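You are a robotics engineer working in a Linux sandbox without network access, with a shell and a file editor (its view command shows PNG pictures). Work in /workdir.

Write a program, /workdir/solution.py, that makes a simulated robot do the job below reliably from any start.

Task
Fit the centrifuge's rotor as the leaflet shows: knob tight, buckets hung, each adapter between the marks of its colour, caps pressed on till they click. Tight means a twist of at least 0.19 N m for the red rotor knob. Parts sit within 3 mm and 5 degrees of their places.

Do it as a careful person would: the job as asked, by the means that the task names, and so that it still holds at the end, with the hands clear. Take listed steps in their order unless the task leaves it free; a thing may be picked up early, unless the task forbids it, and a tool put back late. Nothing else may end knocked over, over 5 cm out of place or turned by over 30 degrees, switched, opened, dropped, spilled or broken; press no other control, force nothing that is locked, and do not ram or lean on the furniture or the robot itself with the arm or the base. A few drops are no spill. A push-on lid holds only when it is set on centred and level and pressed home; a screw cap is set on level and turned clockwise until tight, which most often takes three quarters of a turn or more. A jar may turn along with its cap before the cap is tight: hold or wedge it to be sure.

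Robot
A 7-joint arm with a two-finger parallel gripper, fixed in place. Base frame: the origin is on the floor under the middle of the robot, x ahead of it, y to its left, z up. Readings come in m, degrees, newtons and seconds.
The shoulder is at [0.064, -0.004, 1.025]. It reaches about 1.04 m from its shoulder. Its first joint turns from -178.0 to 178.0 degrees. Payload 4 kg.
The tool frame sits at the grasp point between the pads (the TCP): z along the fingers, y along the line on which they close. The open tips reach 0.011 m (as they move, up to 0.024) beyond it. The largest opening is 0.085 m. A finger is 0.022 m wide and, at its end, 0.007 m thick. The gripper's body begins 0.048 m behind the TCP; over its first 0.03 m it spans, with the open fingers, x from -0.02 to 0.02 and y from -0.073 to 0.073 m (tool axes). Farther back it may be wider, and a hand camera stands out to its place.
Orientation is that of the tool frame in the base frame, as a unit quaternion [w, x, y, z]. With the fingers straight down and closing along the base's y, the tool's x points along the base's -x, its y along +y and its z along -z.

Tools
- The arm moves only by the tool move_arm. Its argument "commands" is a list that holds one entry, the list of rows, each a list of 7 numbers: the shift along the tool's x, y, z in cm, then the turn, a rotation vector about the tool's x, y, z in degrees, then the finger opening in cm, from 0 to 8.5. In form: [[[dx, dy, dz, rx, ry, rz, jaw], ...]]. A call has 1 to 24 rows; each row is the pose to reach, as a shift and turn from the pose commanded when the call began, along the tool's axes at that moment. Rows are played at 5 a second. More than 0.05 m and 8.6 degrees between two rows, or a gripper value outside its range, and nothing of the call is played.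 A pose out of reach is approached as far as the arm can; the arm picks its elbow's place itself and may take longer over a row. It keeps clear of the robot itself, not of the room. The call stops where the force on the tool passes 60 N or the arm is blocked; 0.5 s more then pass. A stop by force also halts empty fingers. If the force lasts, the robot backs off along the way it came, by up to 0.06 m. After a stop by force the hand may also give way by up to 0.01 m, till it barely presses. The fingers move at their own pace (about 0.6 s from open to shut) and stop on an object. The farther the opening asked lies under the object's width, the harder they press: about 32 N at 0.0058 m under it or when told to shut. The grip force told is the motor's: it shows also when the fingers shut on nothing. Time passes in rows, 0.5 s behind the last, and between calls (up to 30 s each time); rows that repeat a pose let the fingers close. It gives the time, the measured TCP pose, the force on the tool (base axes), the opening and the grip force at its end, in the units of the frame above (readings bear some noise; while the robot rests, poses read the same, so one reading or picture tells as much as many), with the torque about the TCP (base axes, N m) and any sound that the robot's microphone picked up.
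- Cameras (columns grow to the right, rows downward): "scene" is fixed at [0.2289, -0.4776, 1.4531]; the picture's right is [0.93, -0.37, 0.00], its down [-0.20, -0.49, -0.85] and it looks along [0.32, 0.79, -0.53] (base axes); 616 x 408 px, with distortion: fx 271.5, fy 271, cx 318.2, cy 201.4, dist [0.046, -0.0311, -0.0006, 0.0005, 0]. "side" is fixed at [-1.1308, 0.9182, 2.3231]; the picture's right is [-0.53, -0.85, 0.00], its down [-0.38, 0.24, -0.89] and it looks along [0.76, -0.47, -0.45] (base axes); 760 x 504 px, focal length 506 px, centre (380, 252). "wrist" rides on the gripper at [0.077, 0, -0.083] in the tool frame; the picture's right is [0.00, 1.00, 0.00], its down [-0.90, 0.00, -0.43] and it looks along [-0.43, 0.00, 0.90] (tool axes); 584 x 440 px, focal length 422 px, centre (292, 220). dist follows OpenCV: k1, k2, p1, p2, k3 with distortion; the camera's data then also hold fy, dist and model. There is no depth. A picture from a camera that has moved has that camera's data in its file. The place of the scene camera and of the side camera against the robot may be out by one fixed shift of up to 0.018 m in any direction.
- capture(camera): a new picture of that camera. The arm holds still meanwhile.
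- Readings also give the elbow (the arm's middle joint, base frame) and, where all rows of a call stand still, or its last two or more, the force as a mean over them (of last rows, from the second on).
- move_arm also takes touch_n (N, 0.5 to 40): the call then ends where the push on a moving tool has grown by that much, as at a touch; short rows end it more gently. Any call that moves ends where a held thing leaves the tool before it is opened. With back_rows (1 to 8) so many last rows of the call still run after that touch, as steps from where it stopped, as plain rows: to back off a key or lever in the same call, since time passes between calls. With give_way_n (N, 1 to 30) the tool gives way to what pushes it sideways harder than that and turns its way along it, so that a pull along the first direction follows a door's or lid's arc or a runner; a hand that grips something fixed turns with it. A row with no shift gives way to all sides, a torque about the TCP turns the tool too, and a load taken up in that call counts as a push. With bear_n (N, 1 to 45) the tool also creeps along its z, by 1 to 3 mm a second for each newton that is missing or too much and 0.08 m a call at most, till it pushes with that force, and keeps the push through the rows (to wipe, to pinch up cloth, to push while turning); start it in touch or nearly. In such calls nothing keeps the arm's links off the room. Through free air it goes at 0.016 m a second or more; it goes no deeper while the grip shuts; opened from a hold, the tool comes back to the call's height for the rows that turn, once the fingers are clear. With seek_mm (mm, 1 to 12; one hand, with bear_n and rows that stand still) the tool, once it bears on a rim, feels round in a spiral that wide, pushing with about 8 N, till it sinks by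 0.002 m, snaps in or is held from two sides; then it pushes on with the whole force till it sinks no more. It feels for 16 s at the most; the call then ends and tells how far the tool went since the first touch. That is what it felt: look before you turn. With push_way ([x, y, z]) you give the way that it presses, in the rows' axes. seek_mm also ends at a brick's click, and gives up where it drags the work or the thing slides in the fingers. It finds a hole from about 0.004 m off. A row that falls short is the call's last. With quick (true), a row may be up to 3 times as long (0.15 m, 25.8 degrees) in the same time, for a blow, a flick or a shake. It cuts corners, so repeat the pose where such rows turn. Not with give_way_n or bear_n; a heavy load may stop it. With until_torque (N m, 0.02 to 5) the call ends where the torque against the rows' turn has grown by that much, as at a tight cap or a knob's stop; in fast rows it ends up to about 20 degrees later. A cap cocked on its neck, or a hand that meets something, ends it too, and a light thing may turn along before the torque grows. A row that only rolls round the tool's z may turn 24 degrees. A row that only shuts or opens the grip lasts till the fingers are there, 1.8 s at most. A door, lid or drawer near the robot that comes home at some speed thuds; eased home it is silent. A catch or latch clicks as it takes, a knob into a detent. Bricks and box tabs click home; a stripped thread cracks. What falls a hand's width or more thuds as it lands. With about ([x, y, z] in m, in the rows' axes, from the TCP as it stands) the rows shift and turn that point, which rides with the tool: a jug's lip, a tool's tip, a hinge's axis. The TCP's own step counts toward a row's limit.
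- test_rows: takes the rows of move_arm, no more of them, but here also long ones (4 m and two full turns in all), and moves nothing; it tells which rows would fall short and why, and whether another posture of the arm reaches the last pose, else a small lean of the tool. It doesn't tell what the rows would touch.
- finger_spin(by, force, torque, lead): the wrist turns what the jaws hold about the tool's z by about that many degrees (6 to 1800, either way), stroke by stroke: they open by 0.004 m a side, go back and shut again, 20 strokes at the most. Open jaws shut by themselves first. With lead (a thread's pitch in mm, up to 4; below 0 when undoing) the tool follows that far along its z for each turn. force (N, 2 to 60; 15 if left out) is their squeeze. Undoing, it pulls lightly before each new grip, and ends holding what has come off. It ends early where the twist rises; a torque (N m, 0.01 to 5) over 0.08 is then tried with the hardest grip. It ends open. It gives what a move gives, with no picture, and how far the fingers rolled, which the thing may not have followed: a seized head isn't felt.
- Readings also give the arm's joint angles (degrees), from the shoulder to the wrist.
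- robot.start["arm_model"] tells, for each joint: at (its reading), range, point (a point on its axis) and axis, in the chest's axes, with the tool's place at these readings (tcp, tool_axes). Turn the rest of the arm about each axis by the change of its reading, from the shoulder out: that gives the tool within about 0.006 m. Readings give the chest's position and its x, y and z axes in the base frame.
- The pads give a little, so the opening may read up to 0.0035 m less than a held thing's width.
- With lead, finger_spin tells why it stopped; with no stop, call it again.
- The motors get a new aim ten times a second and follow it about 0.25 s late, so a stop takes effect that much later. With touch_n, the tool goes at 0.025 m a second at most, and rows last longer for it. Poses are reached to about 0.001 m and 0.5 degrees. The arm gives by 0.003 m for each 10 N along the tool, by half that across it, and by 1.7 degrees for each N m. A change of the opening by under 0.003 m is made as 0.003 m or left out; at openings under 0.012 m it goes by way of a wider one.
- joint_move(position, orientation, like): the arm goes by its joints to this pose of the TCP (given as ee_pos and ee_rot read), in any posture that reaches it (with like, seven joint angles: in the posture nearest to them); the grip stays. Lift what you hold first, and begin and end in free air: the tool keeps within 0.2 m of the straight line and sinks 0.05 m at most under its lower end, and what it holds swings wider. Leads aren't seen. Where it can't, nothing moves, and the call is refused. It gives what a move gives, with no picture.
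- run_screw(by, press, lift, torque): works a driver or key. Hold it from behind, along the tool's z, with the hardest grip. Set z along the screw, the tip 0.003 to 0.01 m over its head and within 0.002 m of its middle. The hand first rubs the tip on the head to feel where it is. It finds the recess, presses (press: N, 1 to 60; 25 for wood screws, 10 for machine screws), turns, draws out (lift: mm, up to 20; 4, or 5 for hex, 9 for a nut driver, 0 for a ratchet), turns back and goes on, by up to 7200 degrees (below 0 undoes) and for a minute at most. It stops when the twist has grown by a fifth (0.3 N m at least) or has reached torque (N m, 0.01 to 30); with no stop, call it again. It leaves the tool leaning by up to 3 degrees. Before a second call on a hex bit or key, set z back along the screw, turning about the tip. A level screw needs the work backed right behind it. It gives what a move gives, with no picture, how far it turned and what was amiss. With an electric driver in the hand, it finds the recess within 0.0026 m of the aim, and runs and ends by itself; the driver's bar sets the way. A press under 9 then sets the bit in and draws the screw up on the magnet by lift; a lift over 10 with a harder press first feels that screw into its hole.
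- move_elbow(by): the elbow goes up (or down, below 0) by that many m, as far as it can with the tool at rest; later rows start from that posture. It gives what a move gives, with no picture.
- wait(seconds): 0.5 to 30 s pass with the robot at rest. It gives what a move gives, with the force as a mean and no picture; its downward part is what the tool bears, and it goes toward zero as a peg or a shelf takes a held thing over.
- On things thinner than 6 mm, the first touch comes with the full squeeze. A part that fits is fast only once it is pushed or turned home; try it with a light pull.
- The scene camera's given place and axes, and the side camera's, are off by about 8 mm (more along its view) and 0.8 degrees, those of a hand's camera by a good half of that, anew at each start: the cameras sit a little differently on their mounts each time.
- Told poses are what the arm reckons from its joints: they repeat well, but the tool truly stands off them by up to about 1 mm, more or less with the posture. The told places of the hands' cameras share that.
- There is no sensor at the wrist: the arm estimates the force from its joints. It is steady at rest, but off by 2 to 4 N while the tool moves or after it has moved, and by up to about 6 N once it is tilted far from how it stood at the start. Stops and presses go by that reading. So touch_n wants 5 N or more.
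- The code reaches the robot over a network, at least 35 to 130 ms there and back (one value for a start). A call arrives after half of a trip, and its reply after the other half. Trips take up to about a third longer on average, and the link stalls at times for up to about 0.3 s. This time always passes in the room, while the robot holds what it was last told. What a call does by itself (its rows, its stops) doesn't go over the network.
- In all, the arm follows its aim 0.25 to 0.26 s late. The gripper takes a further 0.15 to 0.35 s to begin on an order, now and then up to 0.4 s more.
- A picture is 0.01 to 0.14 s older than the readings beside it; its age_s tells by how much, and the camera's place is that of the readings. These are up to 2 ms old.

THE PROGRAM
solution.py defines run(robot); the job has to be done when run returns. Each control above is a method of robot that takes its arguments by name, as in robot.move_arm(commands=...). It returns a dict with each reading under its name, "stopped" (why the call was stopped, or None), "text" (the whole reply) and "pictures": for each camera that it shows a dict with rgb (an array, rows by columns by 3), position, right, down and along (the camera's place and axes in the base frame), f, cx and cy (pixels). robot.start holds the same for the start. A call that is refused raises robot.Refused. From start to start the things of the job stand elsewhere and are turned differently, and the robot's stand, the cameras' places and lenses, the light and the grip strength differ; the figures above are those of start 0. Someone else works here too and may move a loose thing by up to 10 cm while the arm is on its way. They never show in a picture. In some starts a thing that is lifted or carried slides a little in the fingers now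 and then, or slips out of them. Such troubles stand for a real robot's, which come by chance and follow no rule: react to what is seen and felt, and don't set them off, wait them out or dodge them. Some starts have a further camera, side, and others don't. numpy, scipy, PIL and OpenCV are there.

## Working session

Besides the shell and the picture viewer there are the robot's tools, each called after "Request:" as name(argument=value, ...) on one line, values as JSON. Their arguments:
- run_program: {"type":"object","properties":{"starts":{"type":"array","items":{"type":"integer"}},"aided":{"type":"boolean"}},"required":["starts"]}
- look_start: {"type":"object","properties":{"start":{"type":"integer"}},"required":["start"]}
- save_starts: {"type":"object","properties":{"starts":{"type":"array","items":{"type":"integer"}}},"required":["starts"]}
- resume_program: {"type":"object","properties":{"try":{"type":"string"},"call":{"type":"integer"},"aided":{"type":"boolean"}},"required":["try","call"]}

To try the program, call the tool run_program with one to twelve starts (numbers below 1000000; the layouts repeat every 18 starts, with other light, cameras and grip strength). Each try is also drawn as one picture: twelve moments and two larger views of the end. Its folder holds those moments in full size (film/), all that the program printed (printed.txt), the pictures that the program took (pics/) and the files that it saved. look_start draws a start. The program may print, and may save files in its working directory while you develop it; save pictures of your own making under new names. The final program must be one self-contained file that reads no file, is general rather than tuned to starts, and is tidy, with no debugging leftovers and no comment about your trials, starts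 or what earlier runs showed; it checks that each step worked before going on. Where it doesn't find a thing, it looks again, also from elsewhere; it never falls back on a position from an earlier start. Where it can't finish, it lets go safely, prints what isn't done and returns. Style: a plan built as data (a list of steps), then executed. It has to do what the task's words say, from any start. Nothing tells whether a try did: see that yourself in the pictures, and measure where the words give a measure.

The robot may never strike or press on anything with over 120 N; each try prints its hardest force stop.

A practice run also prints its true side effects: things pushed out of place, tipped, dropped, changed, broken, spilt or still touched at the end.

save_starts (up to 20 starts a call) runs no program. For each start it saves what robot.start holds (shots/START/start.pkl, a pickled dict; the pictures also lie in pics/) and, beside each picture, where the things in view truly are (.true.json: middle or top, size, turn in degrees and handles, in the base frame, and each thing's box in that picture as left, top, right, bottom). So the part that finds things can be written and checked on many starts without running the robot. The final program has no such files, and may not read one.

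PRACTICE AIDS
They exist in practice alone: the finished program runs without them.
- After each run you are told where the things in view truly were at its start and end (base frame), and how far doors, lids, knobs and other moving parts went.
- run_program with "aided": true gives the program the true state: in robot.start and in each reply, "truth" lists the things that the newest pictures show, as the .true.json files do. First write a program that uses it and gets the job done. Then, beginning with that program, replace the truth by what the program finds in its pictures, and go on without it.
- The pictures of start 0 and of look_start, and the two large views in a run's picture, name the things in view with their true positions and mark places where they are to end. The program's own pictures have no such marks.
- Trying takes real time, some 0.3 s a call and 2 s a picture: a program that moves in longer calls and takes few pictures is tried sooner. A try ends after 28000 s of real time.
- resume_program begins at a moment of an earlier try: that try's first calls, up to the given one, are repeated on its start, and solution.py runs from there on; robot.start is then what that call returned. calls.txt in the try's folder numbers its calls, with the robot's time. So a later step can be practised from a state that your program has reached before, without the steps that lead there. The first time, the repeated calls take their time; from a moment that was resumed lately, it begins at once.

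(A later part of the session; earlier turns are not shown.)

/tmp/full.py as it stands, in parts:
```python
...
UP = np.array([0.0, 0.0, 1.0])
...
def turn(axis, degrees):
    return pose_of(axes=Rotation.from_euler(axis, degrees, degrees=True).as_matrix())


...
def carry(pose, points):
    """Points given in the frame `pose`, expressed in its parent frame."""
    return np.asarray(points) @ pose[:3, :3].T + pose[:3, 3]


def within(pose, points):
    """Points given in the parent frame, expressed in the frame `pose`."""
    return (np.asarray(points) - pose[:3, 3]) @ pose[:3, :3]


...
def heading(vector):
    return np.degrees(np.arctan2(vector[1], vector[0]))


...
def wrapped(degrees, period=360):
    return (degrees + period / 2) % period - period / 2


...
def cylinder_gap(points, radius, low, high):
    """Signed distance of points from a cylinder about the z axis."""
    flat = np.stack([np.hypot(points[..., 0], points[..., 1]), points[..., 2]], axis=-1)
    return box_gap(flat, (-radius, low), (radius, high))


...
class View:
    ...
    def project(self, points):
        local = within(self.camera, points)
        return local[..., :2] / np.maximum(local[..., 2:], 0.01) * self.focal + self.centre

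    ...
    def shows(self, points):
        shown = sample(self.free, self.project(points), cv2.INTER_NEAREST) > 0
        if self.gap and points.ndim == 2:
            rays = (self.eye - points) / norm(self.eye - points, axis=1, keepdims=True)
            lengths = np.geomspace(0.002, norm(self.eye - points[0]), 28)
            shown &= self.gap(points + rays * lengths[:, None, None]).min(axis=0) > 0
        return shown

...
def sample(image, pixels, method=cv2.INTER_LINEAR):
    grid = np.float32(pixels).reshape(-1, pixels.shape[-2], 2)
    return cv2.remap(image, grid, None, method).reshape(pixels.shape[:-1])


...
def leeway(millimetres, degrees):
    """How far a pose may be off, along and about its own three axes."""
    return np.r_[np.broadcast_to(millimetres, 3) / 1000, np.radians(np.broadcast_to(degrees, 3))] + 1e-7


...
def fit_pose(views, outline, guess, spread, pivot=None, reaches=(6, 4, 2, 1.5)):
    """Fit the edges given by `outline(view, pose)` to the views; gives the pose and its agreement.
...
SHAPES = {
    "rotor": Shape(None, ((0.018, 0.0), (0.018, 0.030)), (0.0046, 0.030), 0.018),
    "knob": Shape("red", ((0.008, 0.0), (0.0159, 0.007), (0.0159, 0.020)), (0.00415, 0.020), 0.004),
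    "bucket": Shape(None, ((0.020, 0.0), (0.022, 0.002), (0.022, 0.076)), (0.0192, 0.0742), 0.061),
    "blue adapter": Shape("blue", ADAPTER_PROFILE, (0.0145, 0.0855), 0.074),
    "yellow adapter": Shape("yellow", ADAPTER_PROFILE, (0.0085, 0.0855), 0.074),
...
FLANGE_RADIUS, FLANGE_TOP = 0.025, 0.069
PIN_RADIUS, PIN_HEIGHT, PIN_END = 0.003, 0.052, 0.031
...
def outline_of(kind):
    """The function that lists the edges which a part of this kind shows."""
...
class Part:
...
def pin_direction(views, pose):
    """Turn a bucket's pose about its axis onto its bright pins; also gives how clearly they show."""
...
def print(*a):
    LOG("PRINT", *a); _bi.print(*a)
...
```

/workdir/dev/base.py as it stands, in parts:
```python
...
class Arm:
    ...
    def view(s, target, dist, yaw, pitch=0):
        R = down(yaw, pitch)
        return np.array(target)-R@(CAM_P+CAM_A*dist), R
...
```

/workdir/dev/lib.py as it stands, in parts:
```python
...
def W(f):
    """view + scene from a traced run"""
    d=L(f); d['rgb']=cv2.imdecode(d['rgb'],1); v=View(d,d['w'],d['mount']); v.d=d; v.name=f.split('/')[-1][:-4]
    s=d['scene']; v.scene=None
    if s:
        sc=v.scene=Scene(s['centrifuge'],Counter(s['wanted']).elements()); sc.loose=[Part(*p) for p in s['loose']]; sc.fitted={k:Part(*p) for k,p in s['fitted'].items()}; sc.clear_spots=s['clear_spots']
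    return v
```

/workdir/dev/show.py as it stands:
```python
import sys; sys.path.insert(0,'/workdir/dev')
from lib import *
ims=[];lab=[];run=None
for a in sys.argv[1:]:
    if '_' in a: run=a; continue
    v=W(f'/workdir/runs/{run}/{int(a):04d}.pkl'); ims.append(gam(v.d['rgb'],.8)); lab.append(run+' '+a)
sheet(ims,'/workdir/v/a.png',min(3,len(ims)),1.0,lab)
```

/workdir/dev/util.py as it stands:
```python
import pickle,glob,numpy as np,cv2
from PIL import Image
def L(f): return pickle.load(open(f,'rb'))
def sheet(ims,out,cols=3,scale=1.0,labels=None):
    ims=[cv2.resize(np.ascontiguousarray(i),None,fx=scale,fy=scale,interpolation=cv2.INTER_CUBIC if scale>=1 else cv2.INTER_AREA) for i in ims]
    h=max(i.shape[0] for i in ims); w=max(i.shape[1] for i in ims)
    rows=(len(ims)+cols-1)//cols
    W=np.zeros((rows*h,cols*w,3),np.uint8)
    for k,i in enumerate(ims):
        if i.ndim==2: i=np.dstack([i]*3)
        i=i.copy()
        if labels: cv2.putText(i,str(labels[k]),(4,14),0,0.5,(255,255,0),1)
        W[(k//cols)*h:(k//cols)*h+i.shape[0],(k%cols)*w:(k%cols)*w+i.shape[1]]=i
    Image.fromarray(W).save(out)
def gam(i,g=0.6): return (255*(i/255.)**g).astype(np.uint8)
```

Request:
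run_program(starts=[5,7,8,9,10,11], aided=true)

```text
start 5: the program ran to its end; ended at 114 s after 68 calls; force stops 0; side effects: none; picture: runs/012_start5/film.png
truly, at the start (base frame, m): rotor middle [0.229, 0.437, 0.755], turned 35.0 degrees; rotor bucket middle [0.472, 0.044, 0.778], turned -57.0 degrees; rotor bucket middle [0.536, -0.026, 0.778], turned -50.0 degrees; blue tube adapter middle [0.373, 0.643, 0.783], turned 55.0 degrees; rotor bucket middle [0.548, 0.141, 0.778], turned -61.0 degrees; yellow tube adapter middle [0.275, 0.679, 0.783], turned -46.0 degrees; rotor bucket middle [0.605, 0.061, 0.778], turned -18.0 degrees; blue tube adapter middle [0.161, 0.614, 0.783], turned -76.0 degrees; red rotor knob middle [0.095, 0.535, 0.75], turned -74.0 degrees; green bucket cap middle [0.685, 0.252, 0.753], turned 34.0 degrees; green bucket cap middle [0.69, 0.124, 0.753], turned -40.0 degrees; green bucket cap middle [0.622, -0.059, 0.753], turned -42.0 degrees; green bucket cap middle [0.766, 0.035, 0.753], turned -46.0 degrees; swing-out centrifuge lid middle [0.587, 0.429, 1.038], turned to 115.0 degrees (shut 0.0, open 115.0)
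truly, at the end (base frame, m): rotor middle [0.444, 0.308, 0.847], turned -49.0 degrees; rotor bucket middle [0.472, 0.044, 0.778], turned -57.0 degrees; yellow tube adapter middle [0.524, 0.529, 0.783], turned -89.0 degrees; rotor bucket middle [0.536, -0.026, 0.778], turned -50.0 degrees; blue tube adapter middle [0.373, 0.643, 0.783], turned 55.0 degrees; rotor bucket middle [0.548, 0.141, 0.778], turned -61.0 degrees; yellow tube adapter middle [0.275, 0.679, 0.783], turned -46.0 degrees; rotor bucket middle [0.605, 0.061, 0.778], turned -18.0 degrees; blue tube adapter middle [0.161, 0.614, 0.783], turned -76.0 degrees; red rotor knob middle [0.444, 0.308, 0.88], turned -134.0 degrees; green bucket cap middle [0.685, 0.252, 0.753], turned 34.0 degrees; green bucket cap middle [0.69, 0.124, 0.753], turned -40.0 degrees; green bucket cap middle [0.622, -0.059, 0.753], turned -42.0 degrees; green bucket cap middle [0.766, 0.035, 0.753], turned -46.0 degrees; swing-out centrifuge lid middle [0.587, 0.429, 1.038], turned to 115.0 degrees (shut 0.0, open 115.0)
truly, parts that move: swing-out centrifuge lid turns from 0 (shut) to 115 (open) degrees: 115 at the start, 115 to 115 on the way, 115 at the end
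tighten the knob: a pose is out of reach
tighten the knob: a pose is out of reach
tighten the knob: a pose is out of reach
tighten the knob: a pose is out of reach
tighten the knob: a pose is out of reach
Not done: tighten the knob
calls 68 cpu 10

start 7: the program ran to its end; ended at 134 s after 83 calls; force stops 0; side effects: none; picture: runs/012_start7/film.png
truly, at the start (base frame, m): rotor middle [0.233, 0.425, 0.755], turned -64.0 degrees; rotor bucket middle [0.473, 0.008, 0.778], turned -50.0 degrees; yellow tube adapter middle [0.377, 0.497, 0.783], turned -77.0 degrees; rotor bucket middle [0.53, -0.035, 0.778], turned -50.0 degrees; blue tube adapter middle [0.339, 0.571, 0.783], turned -72.0 degrees; rotor bucket middle [0.535, 0.075, 0.778], turned -69.0 degrees; yellow tube adapter middle [0.281, 0.63, 0.783], turned -138.0 degrees; rotor bucket middle [0.622, 0.04, 0.778], turned -64.0 degrees; blue tube adapter middle [0.15, 0.595, 0.783], turned -69.0 degrees; red rotor knob middle [0.06, 0.508, 0.75], turned -52.0 degrees; green bucket cap middle [0.685, 0.24, 0.753], turned -66.0 degrees; green bucket cap middle [0.586, 0.186, 0.753], turned -62.0 degrees; green bucket cap middle [0.592, -0.094, 0.753], turned 154.0 degrees; green bucket cap middle [0.716, -0.054, 0.753], turned -39.0 degrees; swing-out centrifuge lid middle [0.583, 0.392, 1.038], turned to 115.0 degrees (shut 0.0, open 115.0)
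truly, at the end (base frame, m): rotor middle [0.439, 0.272, 0.847], turned -50.0 degrees; rotor bucket middle [0.473, 0.008, 0.778], turned -50.0 degrees; yellow tube adapter middle [0.377, 0.497, 0.783], turned -77.0 degrees; rotor bucket middle [0.53, -0.035, 0.778], turned -50.0 degrees; blue tube adapter middle [0.339, 0.571, 0.783], turned -72.0 degrees; rotor bucket middle [0.535, 0.075, 0.778], turned -69.0 degrees; yellow tube adapter middle [0.281, 0.63, 0.783], turned -138.0 degrees; rotor bucket middle [0.622, 0.04, 0.778], turned -64.0 degrees; blue tube adapter middle [0.15, 0.595, 0.783], turned -69.0 degrees; red rotor knob middle [0.438, 0.272, 0.88], turned -112.0 degrees; green bucket cap middle [0.685, 0.24, 0.753], turned -66.0 degrees; green bucket cap middle [0.586, 0.186, 0.753], turned -62.0 degrees; green bucket cap middle [0.592, -0.094, 0.753], turned 154.0 degrees; green bucket cap middle [0.716, -0.054, 0.753], turned -39.0 degrees; swing-out centrifuge lid middle [0.583, 0.392, 1.038], turned to 115.0 degrees (shut 0.0, open 115.0)
truly, parts that move: swing-out centrifuge lid turns from 0 (shut) to 115 (open) degrees: 115 at the start, 115 to 115 on the way, 115 at the end
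set the rotor on the spindle: things have moved around the rotor
tighten the knob: a pose is out of reach
tighten the knob: a pose is out of reach
tighten the knob: a pose is out of reach
tighten the knob: a pose is out of reach
tighten the knob: a pose is out of reach
Not done: tighten the knob
calls 83 cpu 12

start 8: the program ran to its end; ended at 133 s after 78 calls; force stops 0; side effects: none; picture: runs/012_start8/film.png
truly, at the start (base frame, m): rotor middle [0.205, 0.504, 0.755], turned -47.0 degrees; rotor bucket middle [0.476, 0.16, 0.778], turned -53.0 degrees; yellow tube adapter middle [0.347, 0.577, 0.783], turned -58.0 degrees; rotor bucket middle [0.565, 0.076, 0.778], turned -46.0 degrees; blue tube adapter middle [0.42, 0.646, 0.783], turned -56.0 degrees; rotor bucket middle [0.538, 0.217, 0.778], turned -39.0 degrees; yellow tube adapter middle [0.248, 0.728, 0.783], turned -57.0 degrees; rotor bucket middle [0.604, 0.152, 0.778], turned -43.0 degrees; blue tube adapter middle [0.125, 0.614, 0.783], turned 151.0 degrees; red rotor knob middle [0.023, 0.532, 0.75], turned -38.0 degrees; green bucket cap middle [0.623, 0.252, 0.753], turned -51.0 degrees; green bucket cap middle [0.7, 0.358, 0.753], turned 26.0 degrees; green bucket cap middle [0.626, -0.011, 0.753], turned -59.0 degrees; green bucket cap middle [0.72, 0.212, 0.753], turned -25.0 degrees; swing-out centrifuge lid middle [0.561, 0.49, 1.038], turned to 115.0 degrees (shut 0.0, open 115.0)
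truly, at the end (base frame, m): rotor middle [0.43, 0.357, 0.847], turned -44.0 degrees; rotor bucket middle [0.476, 0.16, 0.778], turned -53.0 degrees; yellow tube adapter middle [0.347, 0.577, 0.783], turned -58.0 degrees; rotor bucket middle [0.565, 0.076, 0.778], turned -46.0 degrees; blue tube adapter middle [0.42, 0.646, 0.783], turned -56.0 degrees; rotor bucket middle [0.538, 0.217, 0.778], turned -39.0 degrees; yellow tube adapter middle [0.248, 0.728, 0.783], turned -57.0 degrees; rotor bucket middle [0.604, 0.152, 0.778], turned -43.0 degrees; blue tube adapter middle [0.125, 0.614, 0.783], turned 151.0 degrees; red rotor knob middle [0.429, 0.357, 0.88], turned -93.0 degrees; green bucket cap middle [0.623, 0.252, 0.753], turned -51.0 degrees; green bucket cap middle [0.7, 0.358, 0.753], turned 26.0 degrees; green bucket cap middle [0.626, -0.011, 0.753], turned -59.0 degrees; green bucket cap middle [0.72, 0.212, 0.753], turned -25.0 degrees; swing-out centrifuge lid middle [0.561, 0.49, 1.038], turned to 115.0 degrees (shut 0.0, open 115.0)
truly, parts that move: swing-out centrifuge lid turns from 0 (shut) to 115 (open) degrees: 115 at the start, 115 to 115 on the way, 115 at the end
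tighten the knob: a pose is out of reach
tighten the knob: a pose is out of reach
tighten the knob: a pose is out of reach
tighten the knob: a pose is out of reach
tighten the knob: a pose is out of reach
Not done: tighten the knob
calls 78 cpu 10

start 9: the program ran to its end; ended at 114 s after 68 calls; force stops 0; side effects: none; picture: runs/012_start9/film.png
truly, at the start (base frame, m): rotor middle [0.242, 0.416, 0.755], turned -70.0 degrees; rotor bucket middle [0.461, 0.051, 0.778], turned -7.0 degrees; yellow tube adapter middle [0.398, 0.497, 0.783], turned -61.0 degrees; rotor bucket middle [0.539, -0.026, 0.778], turned -50.0 degrees; blue tube adapter middle [0.368, 0.571, 0.783], turned -149.0 degrees; rotor bucket middle [0.56, 0.128, 0.778], turned -27.0 degrees; yellow tube adapter middle [0.247, 0.643, 0.783], turned -59.0 degrees; rotor bucket middle [0.629, 0.042, 0.778], turned -57.0 degrees; blue tube adapter middle [0.192, 0.615, 0.783], turned -41.0 degrees; red rotor knob middle [0.13, 0.537, 0.75], turned -20.0 degrees; green bucket cap middle [0.698, 0.246, 0.753], turned -45.0 degrees; green bucket cap middle [0.724, 0.083, 0.753], turned -46.0 degrees; green bucket cap middle [0.59, -0.11, 0.753], turned -36.0 degrees; green bucket cap middle [0.708, -0.064, 0.753], turned 20.0 degrees; swing-out centrifuge lid middle [0.598, 0.392, 1.038], turned to 115.0 degrees (shut 0.0, open 115.0)
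truly, at the end (base frame, m): rotor middle [0.452, 0.276, 0.847], turned -51.0 degrees; rotor bucket middle [0.461, 0.051, 0.778], turned -7.0 degrees; yellow tube adapter middle [0.398, 0.497, 0.783], turned -61.0 degrees; rotor bucket middle [0.539, -0.026, 0.778], turned -50.0 degrees; blue tube adapter middle [0.368, 0.571, 0.783], turned -149.0 degrees; rotor bucket middle [0.56, 0.128, 0.778], turned -27.0 degrees; yellow tube adapter middle [0.247, 0.643, 0.783], turned -59.0 degrees; rotor bucket middle [0.629, 0.042, 0.778], turned -57.0 degrees; blue tube adapter middle [0.192, 0.615, 0.783], turned -41.0 degrees; red rotor knob middle [0.452, 0.275, 0.88], turned -64.0 degrees; green bucket cap middle [0.698, 0.246, 0.753], turned -45.0 degrees; green bucket cap middle [0.724, 0.083, 0.753], turned -46.0 degrees; green bucket cap middle [0.59, -0.11, 0.753], turned -36.0 degrees; green bucket cap middle [0.708, -0.064, 0.753], turned 20.0 degrees; swing-out centrifuge lid middle [0.598, 0.392, 1.038], turned to 115.0 degrees (shut 0.0, open 115.0)
truly, parts that move: swing-out centrifuge lid turns from 0 (shut) to 115 (open) degrees: 115 at the start, 115 to 115 on the way, 115 at the end
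tighten the knob: a pose is out of reach
tighten the knob: a pose is out of reach
tighten the knob: a pose is out of reach
tighten the knob: a pose is out of reach
tighten the knob: a pose is out of reach
Not done: tighten the knob
calls 68 cpu 10

start 10: the program ran to its end; ended at 865 s after 396 calls; force stops 0; side effects: none; picture: runs/012_start10/film.png
truly, at the start (base frame, m): rotor middle [0.29, 0.34, 0.755], turned -48.0 degrees; rotor bucket middle [0.556, 0.021, 0.778], turned -49.0 degrees; yellow tube adapter middle [0.431, 0.477, 0.783], turned -56.0 degrees; rotor bucket middle [0.593, -0.046, 0.778], turned -64.0 degrees; blue tube adapter middle [0.372, 0.509, 0.783], turned -27.0 degrees; rotor bucket middle [0.602, 0.103, 0.778], turned -44.0 degrees; yellow tube adapter middle [0.449, 0.554, 0.783], turned -61.0 degrees; rotor bucket middle [0.656, 0.052, 0.778], turned -59.0 degrees; blue tube adapter middle [0.235, 0.486, 0.783], turned -36.0 degrees; red rotor knob middle [0.138, 0.486, 0.75], turned -44.0 degrees; green bucket cap middle [0.759, 0.269, 0.753], turned 37.0 degrees; green bucket cap middle [0.773, 0.111, 0.753], turned -70.0 degrees; green bucket cap middle [0.679, -0.086, 0.753], turned -65.0 degrees; green bucket cap middle [0.822, 0.024, 0.753], turned -65.0 degrees; swing-out centrifuge lid middle [0.636, 0.367, 1.038], turned to 115.0 degrees (shut 0.0, open 115.0)
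truly, at the end (base frame, m): rotor middle [0.496, 0.241, 0.847], turned -45.0 degrees; rotor bucket middle [0.453, 0.198, 0.828], turned -135.0 degrees; yellow tube adapter middle [0.54, 0.198, 0.837], turned -78.0 degrees; rotor bucket middle [0.539, 0.198, 0.828], turned -45.0 degrees; blue tube adapter middle [0.453, 0.198, 0.837], turned -26.0 degrees; rotor bucket middle [0.54, 0.285, 0.828], turned -135.0 degrees; yellow tube adapter middle [0.451, 0.285, 0.827], turned -79.0 degrees; rotor bucket middle [0.45, 0.284, 0.818], turned 41.0 degrees; red rotor knob middle [0.496, 0.241, 0.872], turned -82.0 degrees; green bucket cap middle [0.453, 0.198, 0.873], turned -144.0 degrees; green bucket cap middle [0.539, 0.198, 0.873], turned -71.0 degrees; green bucket cap middle [0.54, 0.285, 0.873], turned -165.0 degrees; green bucket cap middle [0.452, 0.286, 0.863], turned -39.0 degrees; swing-out centrifuge lid middle [0.636, 0.367, 1.038], turned to 115.0 degrees (shut 0.0, open 115.0)
truly, parts that move: swing-out centrifuge lid turns from 0 (shut) to 115 (open) degrees: 115 at the start, 115 to 115 on the way, 115 at the end
Done.
calls 396 cpu 70

start 11: the program ran to its end; ended at 104 s after 69 calls; force stops 0; side effects: none; picture: runs/012_start11/film.png
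truly, at the start (base frame, m): rotor middle [0.203, 0.458, 0.755], turned -35.0 degrees; rotor bucket middle [0.476, 0.175, 0.778], turned -57.0 degrees; rotor bucket middle [0.562, 0.138, 0.778], turned -47.0 degrees; blue tube adapter middle [0.264, 0.577, 0.783], turned -3.0 degrees; rotor bucket middle [0.531, 0.249, 0.778], turned -20.0 degrees; yellow tube adapter middle [0.171, 0.678, 0.783], turned -39.0 degrees; rotor bucket middle [0.632, 0.226, 0.778], turned -43.0 degrees; blue tube adapter middle [0.119, 0.639, 0.783], turned -15.0 degrees; red rotor knob middle [0.06, 0.515, 0.75], turned 82.0 degrees; green bucket cap middle [0.701, 0.413, 0.753], turned -33.0 degrees; green bucket cap middle [0.747, 0.317, 0.753], turned -113.0 degrees; green bucket cap middle [0.663, 0.018, 0.753], turned -48.0 degrees; green bucket cap middle [0.714, 0.183, 0.753], turned -24.0 degrees
truly, at the end (base frame, m): rotor middle [0.438, 0.388, 0.847], turned -39.0 degrees; rotor bucket middle [0.476, 0.175, 0.778], turned -57.0 degrees; yellow tube adapter middle [0.485, 0.589, 0.783], turned -7.0 degrees; rotor bucket middle [0.562, 0.138, 0.778], turned -47.0 degrees; blue tube adapter middle [0.264, 0.577, 0.783], turned -3.0 degrees; rotor bucket middle [0.531, 0.249, 0.778], turned -20.0 degrees; yellow tube adapter middle [0.171, 0.678, 0.783], turned -39.0 degrees; rotor bucket middle [0.632, 0.226, 0.778], turned -43.0 degrees; blue tube adapter middle [0.119, 0.639, 0.783], turned -15.0 degrees; red rotor knob middle [0.437, 0.388, 0.88], turned 33.0 degrees; green bucket cap middle [0.701, 0.413, 0.753], turned -33.0 degrees; green bucket cap middle [0.747, 0.317, 0.753], turned -113.0 degrees; green bucket cap middle [0.663, 0.018, 0.753], turned -48.0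 degrees; green bucket cap middle [0.714, 0.183, 0.753], turned -24.0 degrees; swing-out centrifuge lid middle [0.555, 0.533, 1.038], turned to 115.0 degrees (shut 0.0, open 115.0); leaflet middle [0.315, 0.835, 0.873], turned -58.0 degrees
truly, parts that move: swing-out centrifuge lid turns from 0 (shut) to 115 (open) degrees: 115 at the start, 115 to 115 on the way, 115 at the end
tighten the knob: a pose is out of reach
tighten the knob: a pose is out of reach
tighten the knob: a pose is out of reach
tighten the knob: a pose is out of reach
tighten the knob: a pose is out of reach
Not done: tighten the knob
calls 69 cpu 8
```

```bash
cd /workdir && sed -n '/STEP hang/,/STEP put the blue/p' runs/012_start10/log.txt | grep -v "loose\|capture" | cut -c1-200 | sed 's/ q \[[^]]*\]//' | head -150
```

```text
STEP hang the buckets
   grasp bucket [-121. -278.   38.] merit 12.0 lean 0 twist 10 open 0.066 away [0. 0. 1.]
   grasp bucket [-103. -204.   38.] merit 10.8 lean 10 twist 10 open 0.066 away [0. 0. 1.]
   grasp bucket [ -14. -174.   38.] merit 7.4 lean 0 twist 55 open 0.066 away [0. 0. 1.]
   grasp bucket [  -8. -248.   38.] merit 12.0 lean 0 twist 4 open 0.066 away [0. 0. 1.]
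74 joint_move  t 341.4 [0.6553, 0.0529, 0.9943] F [1.2, 0.1, 1.4] M 0.08 w 0.0851  
75 move_arm  t 342.6 [0.6553, 0.0534, 0.9951] F [0.8, 0.2, 1.5] M -0.03 w 0.0665  
77 move_arm  t 344.7 [0.6555, 0.053, 0.8627] F [1.4, 2.3, 1.2] M 0.22 w 0.0665  
79 move_arm {'touch_n': 7} t 347.6 [0.6555, 0.0528, 0.8223] F [-0.1, -1.1, 2.0] M 0.13 w 0.0665  
81 move_arm  t 349.8 [0.6557, 0.0528, 0.8228] F [-0.1, -1.3, 1.9] M 0.14 w 0.0497  
82 move_arm  t 350.6 [0.6548, 0.0526, 0.828] F [2.3, 0.8, -0.1] M 0.12 w 0.0497  
83 move_arm  t 352.6 [0.6547, 0.0523, 0.9945] F [0.7, 0.2, -1.0] M 0.22 w 0.0497  
   share 0.81
   held bucket in cf [  -9.1 -247.7  171.5   -0.    -0.7 -100.6] in hand [-0.6  0.  43.8] [-0.6 -0. ]
85 joint_move  t 354.9 [0.4535, 0.2867, 0.995] F [0.8, 1.5, -1.3] M -0.08 w 0.0497  
   share 0.76
   held bucket in cf [ -3.6  61.9 171.5  -1.    1.6 -89.5] in hand [-1.5  0.3 44.1] [ 0.9 -0.5]
87 move_arm  t 357.0 [0.4536, 0.287, 0.9353] F [-0.8, 0.9, 0.3] M 0.06 w 0.0497  
   share 0.83
   held bucket in cf [   0.4   61.7  112.5    1.8   -0.5 -172.9] in hand [-0.8  0.  43.9] [-0.4  0. ]
89 move_arm  t 360.5 [0.4527, 0.2873, 0.936] F [-0.2, 0.7, 0.3] M 0.14 w 0.0497  
90 move_arm {'touch_n': 7} t 363.9 [0.4529, 0.2882, 0.8685] F [-0.5, 0.1, 3.1] M 0.13 w 0.0497  
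   share 0.78
   held bucket in cf [  0.1  62.2  46.1  -0.3  -0.2 -83.1] in hand [-0.  -0.1 43.2] [-0.1  0.1]
92 move_arm  t 365.8 [0.4523, 0.2879, 0.8668] F [-0.2, 0.3, 0.0] M 0.01 w 0.0588  
93 move_arm  t 366.8 [0.4529, 0.2873, 0.9123] F [2.7, 1.2, 0.7] M 0.1 w 0.0588  
94 joint_move  t 369.1 [0.4696, 0.2189, 0.9737] F [1.2, 1.5, -0.2] M 0.06 w 0.0588  
95 move_arm  t 370.5 [0.4696, 0.2191, 0.9738] F [1.3, 1.9, -0.5] M 0.05 w 0.0851  
   inspect ('rotor', None) 1.0 [ -0.1  -0.   92.6   0.   -0.  -88.5]
   inspect ('knob', None) 1.0 [ -0.2   0.2 122.8  -0.    0.    0. ]
   inspect ('bucket', 2) 0.67 [ -2.7  61.4  43.9   0.   -0.  -88.9]
STEP hang the buckets
   grasp bucket [-105. -203.   38.] merit 10.8 lean 10 twist 10 open 0.066 away [0. 0. 1.]
   grasp bucket [ -14. -174.   38.] merit 7.4 lean 0 twist 53 open 0.066 away [0. 0. 1.]
   grasp bucket [-121. -278.   38.] merit 12.0 lean 0 twist 0 open 0.066 away [0. 0. 1.]
97 joint_move  t 376.7 [0.5914, -0.0451, 0.994] F [-0.1, 0.3, 1.1] M 0.19 w 0.0851  
98 move_arm  t 377.9 [0.5924, -0.0452, 0.9945] F [0.3, -1.1, 0.4] M 0.14 w 0.0665  
100 move_arm  t 380.1 [0.5926, -0.0451, 0.8629] F [1.2, 0.0, 0.7] M 0.18 w 0.0665  
102 move_arm {'touch_n': 7} t 383.0 [0.5914, -0.0443, 0.8221] F [1.2, 2.3, 1.7] M 0.09 w 0.0665  
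104 move_arm  t 385.6 [0.5918, -0.0443, 0.8227] F [1.3, 2.5, 1.9] M 0.12 w 0.0493  
105 move_arm  t 386.4 [0.5917, -0.0452, 0.8289] F [1.1, 2.6, -1.2] M 0.04 w 0.0493  
106 move_arm  t 388.4 [0.5913, -0.0449, 0.9946] F [2.3, -0.2, -0.9] M 0.03 w 0.0493  
   share 0.78
   held bucket in cf [-121.  -277.3  172.1    0.1   -0.9 -106.1] in hand [-0.1  0.1 43.8] [-0.9 -0.1]
108 joint_move  t 391.0 [0.5387, 0.1974, 0.9954] F [-0.5, 0.0, -2.2] M 0.02 w 0.0493  
   share 0.78
   held bucket in cf [  1.8 -61.9 172.3   0.1  -0.1 -88.4] in hand [-0.1  0.1 43.7] [-0.8 -0.1]
110 move_arm  t 393.0 [0.5389, 0.1969, 0.9352] F [0.5, -1.1, 0.6] M 0.24 w 0.0493  
   share 0.8
   held bucket in cf [  1.7 -62.1 112.1   0.3   0.1 -88.8] in hand [-0.2 -0.  43.8] [-0.8  0. ]
112 move_arm {'touch_n': 7} t 397.5 [0.5388, 0.1971, 0.8727] F [0.8, 0.9, 1.7] M 0.07 w 0.0493  stopped in row 14: the force on the tool changed by as much 
   share 0.83
   held bucket in cf [  2.7 -62.2  49.7   0.5  -0.6 -88.6] in hand [ 0.1 -0.  43.7] [-1.4  0.1]
114 move_arm  t 399.2 [0.5388, 0.1971, 0.8726] F [1.1, 1.0, 0.5] M 0.05 w 0.0584  
115 move_arm  t 400.2 [0.5381, 0.197, 0.9171] F [1.4, 1.3, -1.8] M 0.09 w 0.0584  
116 joint_move  t 403.1 [0.4693, 0.2193, 0.9736] F [3.5, 1.6, -0.9] M 0.08 w 0.0584  
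117 move_arm  t 404.3 [0.4694, 0.2192, 0.9737] F [3.5, 1.6, -0.9] M 0.08 w 0.0851  
   inspect ('rotor', None) 1.0 [ -0.2  -0.1  92.4  -0.   -0.  -88.2]
   inspect ('knob', None) 1.0 [ -0.2   0.1 122.5  -0.    0.    0. ]
   inspect ('bucket', 2) 0.69 [ -3.   61.1  44.2   0.   -0.  -88.9]
   inspect ('bucket', 0) 0.62 [  2.1 -62.   50.4  -0.   -0.  -88.5]
STEP hang the buckets
   grasp bucket [-103. -204.   38.] merit 10.8 lean 10 twist 11 open 0.066 away [0. 0. 1.]
   grasp bucket [ -14. -174.   38.] merit 7.3 lean 0 twist 57 open 0.066 away [0. 0. 1.]
119 joint_move  t 410.6 [0.5583, 0.0219, 0.9959] F [0.2, 1.9, -0.1] M 0.29 w 0.0851  
120 move_arm  t 411.7 [0.5582, 0.0221, 0.996] F [0.1, 1.9, -0.1] M 0.29 w 0.0665  
122 move_arm  t 413.8 [0.5579, 0.0216, 0.8639] F [0.3, -0.1, 3.2] M 0.08 w 0.0665  
124 move_arm {'touch_n': 7} t 416.4 [0.5583, 0.0214, 0.8238] F [1.1, -0.4, 1.4] M 0.0 w 0.0665  
126 move_arm  t 418.6 [0.5583, 0.0213, 0.8242] F [0.5, -0.5, 1.9] M 0.07 w 0.0497  
127 move_arm  t 419.4 [0.5565, 0.0213, 0.8299] F [0.7, 0.3, 0.3] M 0.01 w 0.0497  
128 move_arm  t 421.4 [0.5579, 0.0217, 0.9966] F [0.9, -1.5, -1.3] M -0.01 w 0.0497  
   share 0.86
   held bucket in cf [-102.8 -203.6  172.5    0.3   -1.  -173.6] in hand [ 5.3  0.2 44.6] [-10.5  -0.5]
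130 joint_move  t 423.7 [0.4531, 0.198, 0.9964] F [1.1, 0.6, -1.6] M 0.09 w 0.0497  
   share 0.84
   held bucket in cf [-61.8  -1.6 171.9   0.3  -0.  -95.7] in hand [ 5.2  0.2 44.6] [-10.5  -0.4]
132 move_arm  t 427.2 [0.4497, 0.1956, 0.9371] F [-0.5, 2.8, 0.2] M 0.12 w 0.0497  
   share 0.89
   held bucket in cf [ -62.4   -1.8  113.     0.    -0.3 -177.9] in hand [ 5.2  0.4 44.6] [-10.5  -0.2]
134 move_arm {'touch_n': 7} t 430.9 [0.4498, 0.1957, 0.8736] F [-1.1, 0.0, 1.9] M 0.05 w 0.0497  stopped in row 14: the force on the tool changed by as much 
   share 0.84
   held bucket in cf [ -61.8   -1.5   49.5   -0.2   -0.2 -177.7] in hand [ 5.   0.4 44.9] [-10.6  -0.3]
136 move_arm  t 432.3 [0.4498, 0.1957, 0.8736] F [-1.0, -0.1, 1.0] M 0.06 w 0.0581  
137 move_arm  t 433.3 [0.4505, 0.1953, 0.9185] F [1.0, 1.8, 0.7] M -0.05 w 0.0581  
138 joint_move  t 440.7 [0.4696, 0.2194, 0.9736] F [3.0, 1.2, 0.8] M 0.09 w 0.0581  
139 move_arm  t 442.1 [0.4696, 0.2194, 0.9737] F [3.1, 1.3, 0.8] M 0.09 w 0.0847  
   inspect ('rotor', None) 1.0 [ -0.4  -0.   92.7   0.   -0.  -88.3]
   inspect ('knob', None) 1.0 [ -0.5   0.2 122.9  -0.   -0.    0. ]
   inspect ('bucket', 2) 0.68 [ -3.3  61.1  44.6   0.   -0.  -88.9]
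   inspect ('bucket', 0) 0.66 [  2.1 -62.   50.4  -0.   -0.  -88.5]
   inspect ('bucket', 3) 0.71 [ -61.5   -1.9   52.6   -0.    -0.  -178.2]
STEP hang the buckets
   grasp bucket [ -13. -173.   38.] merit 7.4 lean 0 twist 56 open 0.066 away [0. 0. 1.]
141 joint_move  t 448.7 [0.6013, 0.1044, 0.9945] F [0.9, 0.1, 0.2] M 0.17 w 0.0847  
142 move_arm  t 449.9 [0.6013, 0.1045, 0.9946] F [1.0, 0.0, 0.2] M 0.16 w 0.0661  
144 move_arm  t 452.1 [0.6011, 0.1026, 0.8627] F [0.1, -0.2, 1.9] M 0.09 w 0.0661  
146 move_arm {'touch_n': 7} t 454.6 [0.6011, 0.1033, 0.8223] F [1.0, 0.4, 1.7] M -0.03 w 0.0661  
148 move_arm  t 456.6 [0.6012, 0.1032, 0.8226] F [1.0, 0.5, 1.7] M -0.03 w 0.05  
149 move_arm  t 457.4 [0.6015, 0.1029, 0.8284] F [0.7, 0.3, -0.9] M 0.04 w 0.05  
150 move_arm  t 459.3 [0.6014, 0.104, 0.9947] F [0.9, 0.0, -3.5] M -0.09 w 0.05  
   share 0.84
   held bucket in cf [ -13.9 -173.1  172.2   -0.5   -0.3  -88.4] in hand [-0.5  0.  43.8] [-0.6  0. ]
152 joint_move  t 465.8 [0.5387, 0.284, 0.9945] F [1.6, 0.6, -1.3] M 0.04 w 0.05  
   share 0.81
   held bucket in cf [  62.1    2.   172.1    1.1    0.  -178.3] in hand [-0.2  0.1 43.4] [-0.1  0.2]
154 move_arm  t 467.3 [0.5391, 0.2839, 0.935] F [0.6, -2.1, 0.8] M 0.11 w 0.05  
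   share 0.85
   held bucket in cf [  61.9    1.7  112.6    0.5   -0.1 -178.3] in hand [-0.3  0.1 43.5] [0. 0.]
156 move_arm {'touch_n': 7} t 471.3 [0.5399, 0.2843, 0.8727] F [0.4, -0.4, 1.5] M 0.02 w 0.05  stopped in row 14: the force on the tool changed by as much 
   share 0.81
   held bucket in cf [ 61.8   1.6  49.8   0.7   0.7 119.3] in hand [-0.3  0.  43.9] [-1.1  0.2]
158 move_arm  t 473.1 [0.5397, 0.2843, 0.8722] F [0.4, -0.8, 0.7] M 0.01 w 0.0581  
159 move_arm  t 474.1 [0.5392, 0.2845, 0.9177] F [-0.2, 1.3, -0.8] M 0.08 w 0.0581  
160 joint_move  t 484.9 [0.4699, 0.2196, 0.9735] F [0.6, 1.1, 0.5] M -0.13 w 0.0581  
161 move_arm  t 486.1 [0.47, 0.2196, 0.9735] F [0.6, 1.1, 0.5] M -0.14 w 0.0847  
   inspect ('rotor', None) 1.0 [ -0.3  -0.1  92.9  -0.   -0.  -87.9]
   inspect ('knob', None) 1.0 [ -0.4   0.1 123.   -0.   -0.    0. ]
   inspect ('bucket', 2) 0.71 [ -3.6  61.2  44.    0.   -0.  -88.9]
   inspect ('bucket', 0) 0.67 [  2.4 -62.2  50.1  -0.   -0.  -88.5]
   inspect ('bucket', 3) 0.62 [ -62.1   -2.3   51.1   -0.    -0.  -178.2]
   inspect ('bucket', 1) 0.73 [  61.5    2.    50.     0.    -0.  -178.3]
STEP put the blue adapters between the blue marks
```

```bash
cd /workdir && python dev/show.py 012_start10 84 88 91 96 131 157
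```

```text
(no output)
```

View /workdir/v/a.png

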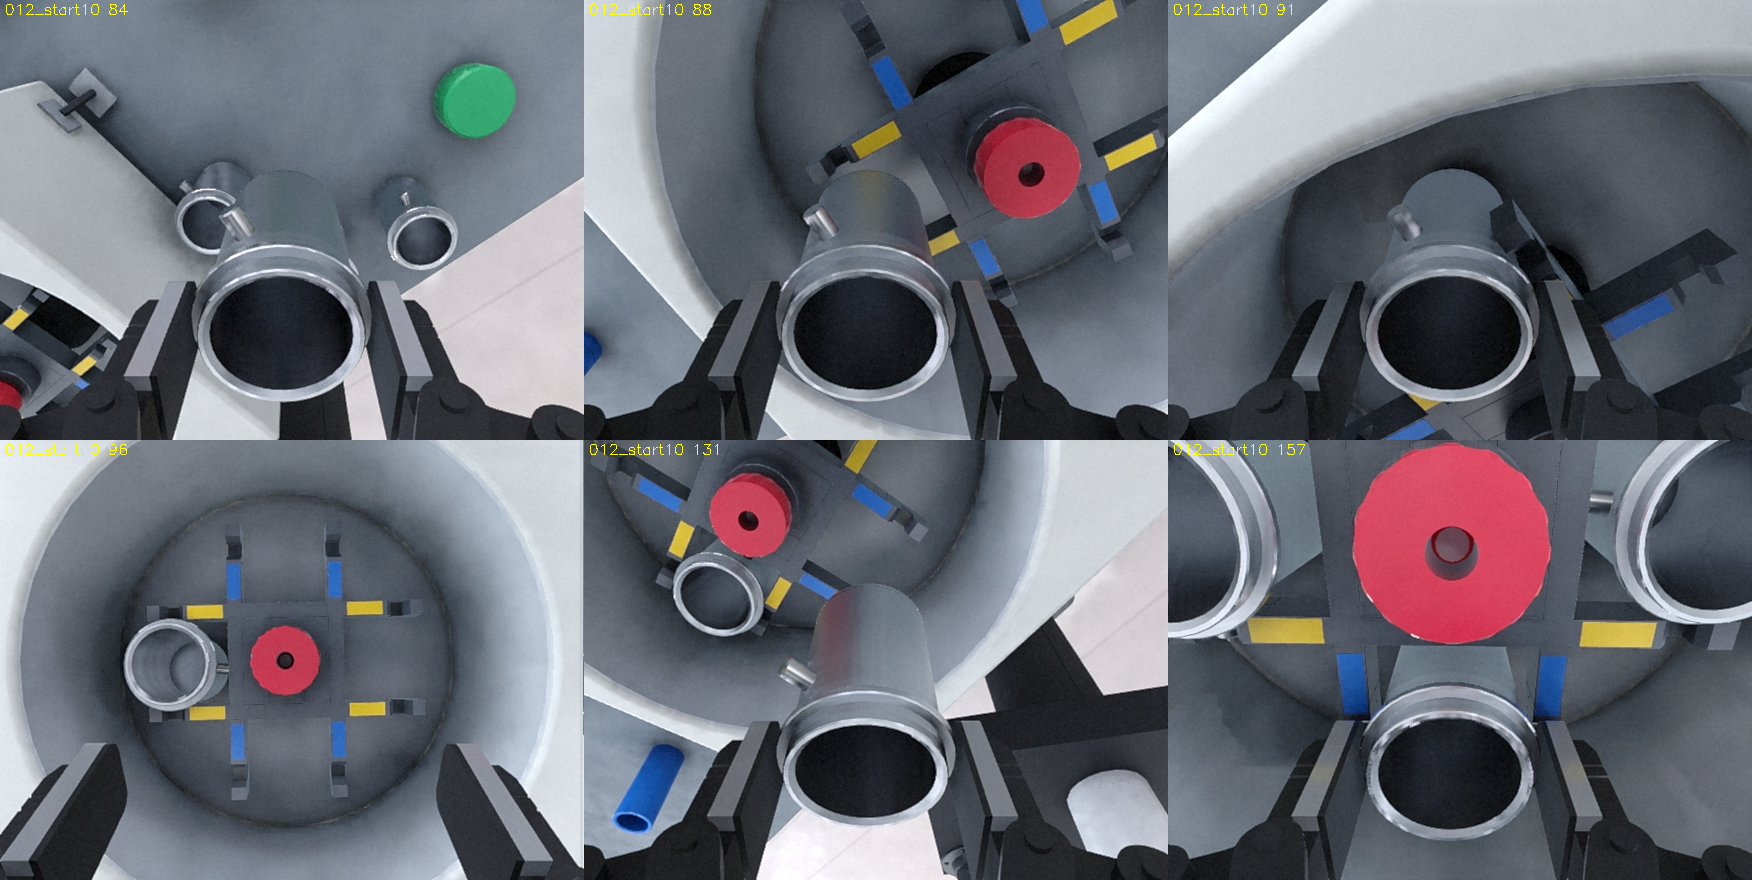

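```bash
cd /workdir && cat > /tmp/p1.py <<'E'
import sys; sys.path.insert(0,'/workdir/dev')
from lib import *
import time
def pin_scores(view,pose,yaws):
    eye=within(pose,view.eye)
    along=np.c_[-np.sin(np.radians(yaws)),np.cos(np.radians(yaws)),0*yaws]
    centres=along[:,None]*np.linspace(.0235,.030,6)[:,None]+UP*PIN_HEIGHT
    across=np.cross(along[:,None],eye-centres); across/=norm(across,axis=-1,keepdims=True)
    offs=np.array([-4.5,-3.7,-2.3,0,2.3,3.7,4.5])/1000
    P=centres+across*offs[:,None,None,None]
    body=lambda p:(lambda l:np.minimum(cylinder_gap(l,.022,0,.076),cylinder_gap(l,FLANGE_RADIUS,FLANGE_TOP-.003,FLANGE_TOP)))(within(pose,p))
    shown=view.shows(carry(pose,P))
    for radius, height in ((FLANGE_RADIUS, FLANGE_TOP - 0.002), SHAPES["bucket"].profile[-1]):
        crossing = P + (eye - P) * (height - PIN_HEIGHT) / (eye[2] - PIN_HEIGHT)
        shown &= norm(crossing[..., :2], axis=-1) > radius + 0.001
    shown=shown.all(axis=0)
    return sample(view.shades['light'],view.project(carry(pose,P))),shown
if __name__=='__main__':
  for f in sorted(glob.glob('/workdir/runs/01[02]_start*/0*.pkl')):
    d=L(f)
    if not(d['holding'] and d['held'][0]=='bucket'): continue
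    v=W(f); pose=v.tool@d['held'][1]
    pose,sh=fit_pose([v],outline_of('bucket'),pose,leeway(4,(2,2,0)))
    mid=Part('bucket',pose).middle
    t=[x for x in d['truth'] if x['name']=='rotor bucket' and norm(np.array(x['centre'])-mid)<.02]
    if not t: continue
    pose=pose@turn('z',t[0]['yaw']-heading(pose[:3,0]))
    p2,c=pin_direction([v],pose)
    print(f[-22:],'pin az in tool %.0f'%wrapped(heading((inv(v.tool)@pose)[:3,1]),180),'prior err %.1f'%wrapped(heading((v.tool@d['held'][1])[:3,0])-t[0]['yaw'],180),'old err %.1f c %.2f'%(wrapped(heading(p2[:3,0])-t[0]['yaw'],180),c))
E
python /tmp/p1.py
```

```text
ns/010_start3/0095.pkl pin az in tool -29 prior err 0.9 old err 0.1 c 0.68
ns/010_start3/0097.pkl pin az in tool -29 prior err -0.4 old err -0.4 c 0.48
ns/010_start3/0099.pkl pin az in tool -29 prior err -0.4 old err 1.2 c 0.77
ns/010_start3/0101.pkl pin az in tool -29 prior err 1.6 old err 1.2 c 0.74
ns/010_start3/0103.pkl pin az in tool -29 prior err 1.4 old err 0.2 c 0.60
ns/010_start3/0119.pkl pin az in tool -49 prior err 0.7 old err 2.6 c 0.34
ns/010_start3/0121.pkl pin az in tool -49 prior err 3.2 old err -77.5 c 0.28
ns/010_start3/0123.pkl pin az in tool -49 prior err 3.1 old err 3.0 c 0.49
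ns/010_start3/0125.pkl pin az in tool -49 prior err 2.2 old err 2.0 c 0.66
ns/010_start3/0141.pkl pin az in tool -29 prior err 1.1 old err -78.5 c 0.41
ns/010_start3/0143.pkl pin az in tool -29 prior err 1.2 old err 0.7 c 0.70
ns/010_start3/0145.pkl pin az in tool -29 prior err 0.3 old err 0.1 c 0.70
ns/010_start3/0147.pkl pin az in tool -29 prior err 0.2 old err -0.1 c 0.73
ns/010_start3/0149.pkl pin az in tool -29 prior err 0.0 old err 0.1 c 0.73
ns/010_start3/0151.pkl pin az in tool -29 prior err -0.1 old err -0.2 c 0.68
ns/010_start3/0153.pkl pin az in tool -29 prior err 0.2 old err -0.7 c 0.58
ns/010_start3/0169.pkl pin az in tool -39 prior err 1.2 old err -2.9 c 0.37
ns/010_start3/0171.pkl pin az in tool -39 prior err -2.4 old err 31.6 c 0.56
ns/010_start3/0173.pkl pin az in tool -39 prior err -2.3 old err 0.7 c 0.64
ns/010_start3/0175.pkl pin az in tool -39 prior err 0.7 old err 0.2 c 0.64
ns/010_start3/0177.pkl pin az in tool -39 prior err 0.4 old err -1.0 c 0.63
ns/010_start5/0098.pkl pin az in tool -29 prior err 1.1 old err -0.6 c 0.60
ns/010_start5/0100.pkl pin az in tool -29 prior err -0.8 old err -1.8 c 0.57
ns/010_start5/0102.pkl pin az in tool -29 prior err -1.9 old err -0.7 c 0.61
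ns/010_start5/0104.pkl pin az in tool -29 prior err -0.9 old err -0.3 c 0.61
ns/010_start5/0106.pkl pin az in tool -29 prior err 0.2 old err -1.3 c 0.58
ns/010_start5/0108.pkl pin az in tool -29 prior err -1.0 old err -0.6 c 0.58
ns/010_start5/0110.pkl pin az in tool -29 prior err -0.7 old err -0.5 c 0.59
ns/010_start5/0112.pkl pin az in tool -29 prior err -0.8 old err -0.0 c 0.59
ns/010_start5/0128.pkl pin az in tool -39 prior err 1.2 old err -3.5 c 0.40
s/012_start10/0084.pkl pin az in tool -30 prior err -0.5 old err 0.6 c 0.70
s/012_start10/0086.pkl pin az in tool -30 prior err 0.1 old err -1.2 c 0.43
s/012_start10/0088.pkl pin az in tool -30 prior err 0.0 old err -83.8 c 0.72
s/012_start10/0091.pkl pin az in tool -30 prior err -83.9 old err -77.9 c 0.41
s/012_start10/0107.pkl pin az in tool -31 prior err -1.7 old err 0.6 c 0.60
s/012_start10/0109.pkl pin az in tool -31 prior err -0.1 old err 0.4 c 0.61
s/012_start10/0111.pkl pin az in tool -31 prior err -0.2 old err 0.0 c 0.59
s/012_start10/0113.pkl pin az in tool -31 prior err -0.7 old err 0.3 c 0.65
s/012_start10/0129.pkl pin az in tool -50 prior err 0.6 old err -82.4 c 0.34
s/012_start10/0131.pkl pin az in tool -50 prior err -82.8 old err -0.5 c 0.55
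s/012_start10/0133.pkl pin az in tool -50 prior err -1.0 old err -0.6 c 0.66
s/012_start10/0135.pkl pin az in tool -50 prior err -0.1 old err 0.5 c 0.67
s/012_start10/0151.pkl pin az in tool 89 prior err -2.2 old err 84.8 c 0.18
s/012_start10/0153.pkl pin az in tool 89 prior err -2.1 old err -66.9 c 0.17
s/012_start10/0155.pkl pin az in tool 89 prior err -2.1 old err 59.2 c 0.28
s/012_start10/0157.pkl pin az in tool 89 prior err -2.2 old err -64.6 c 0.34
```

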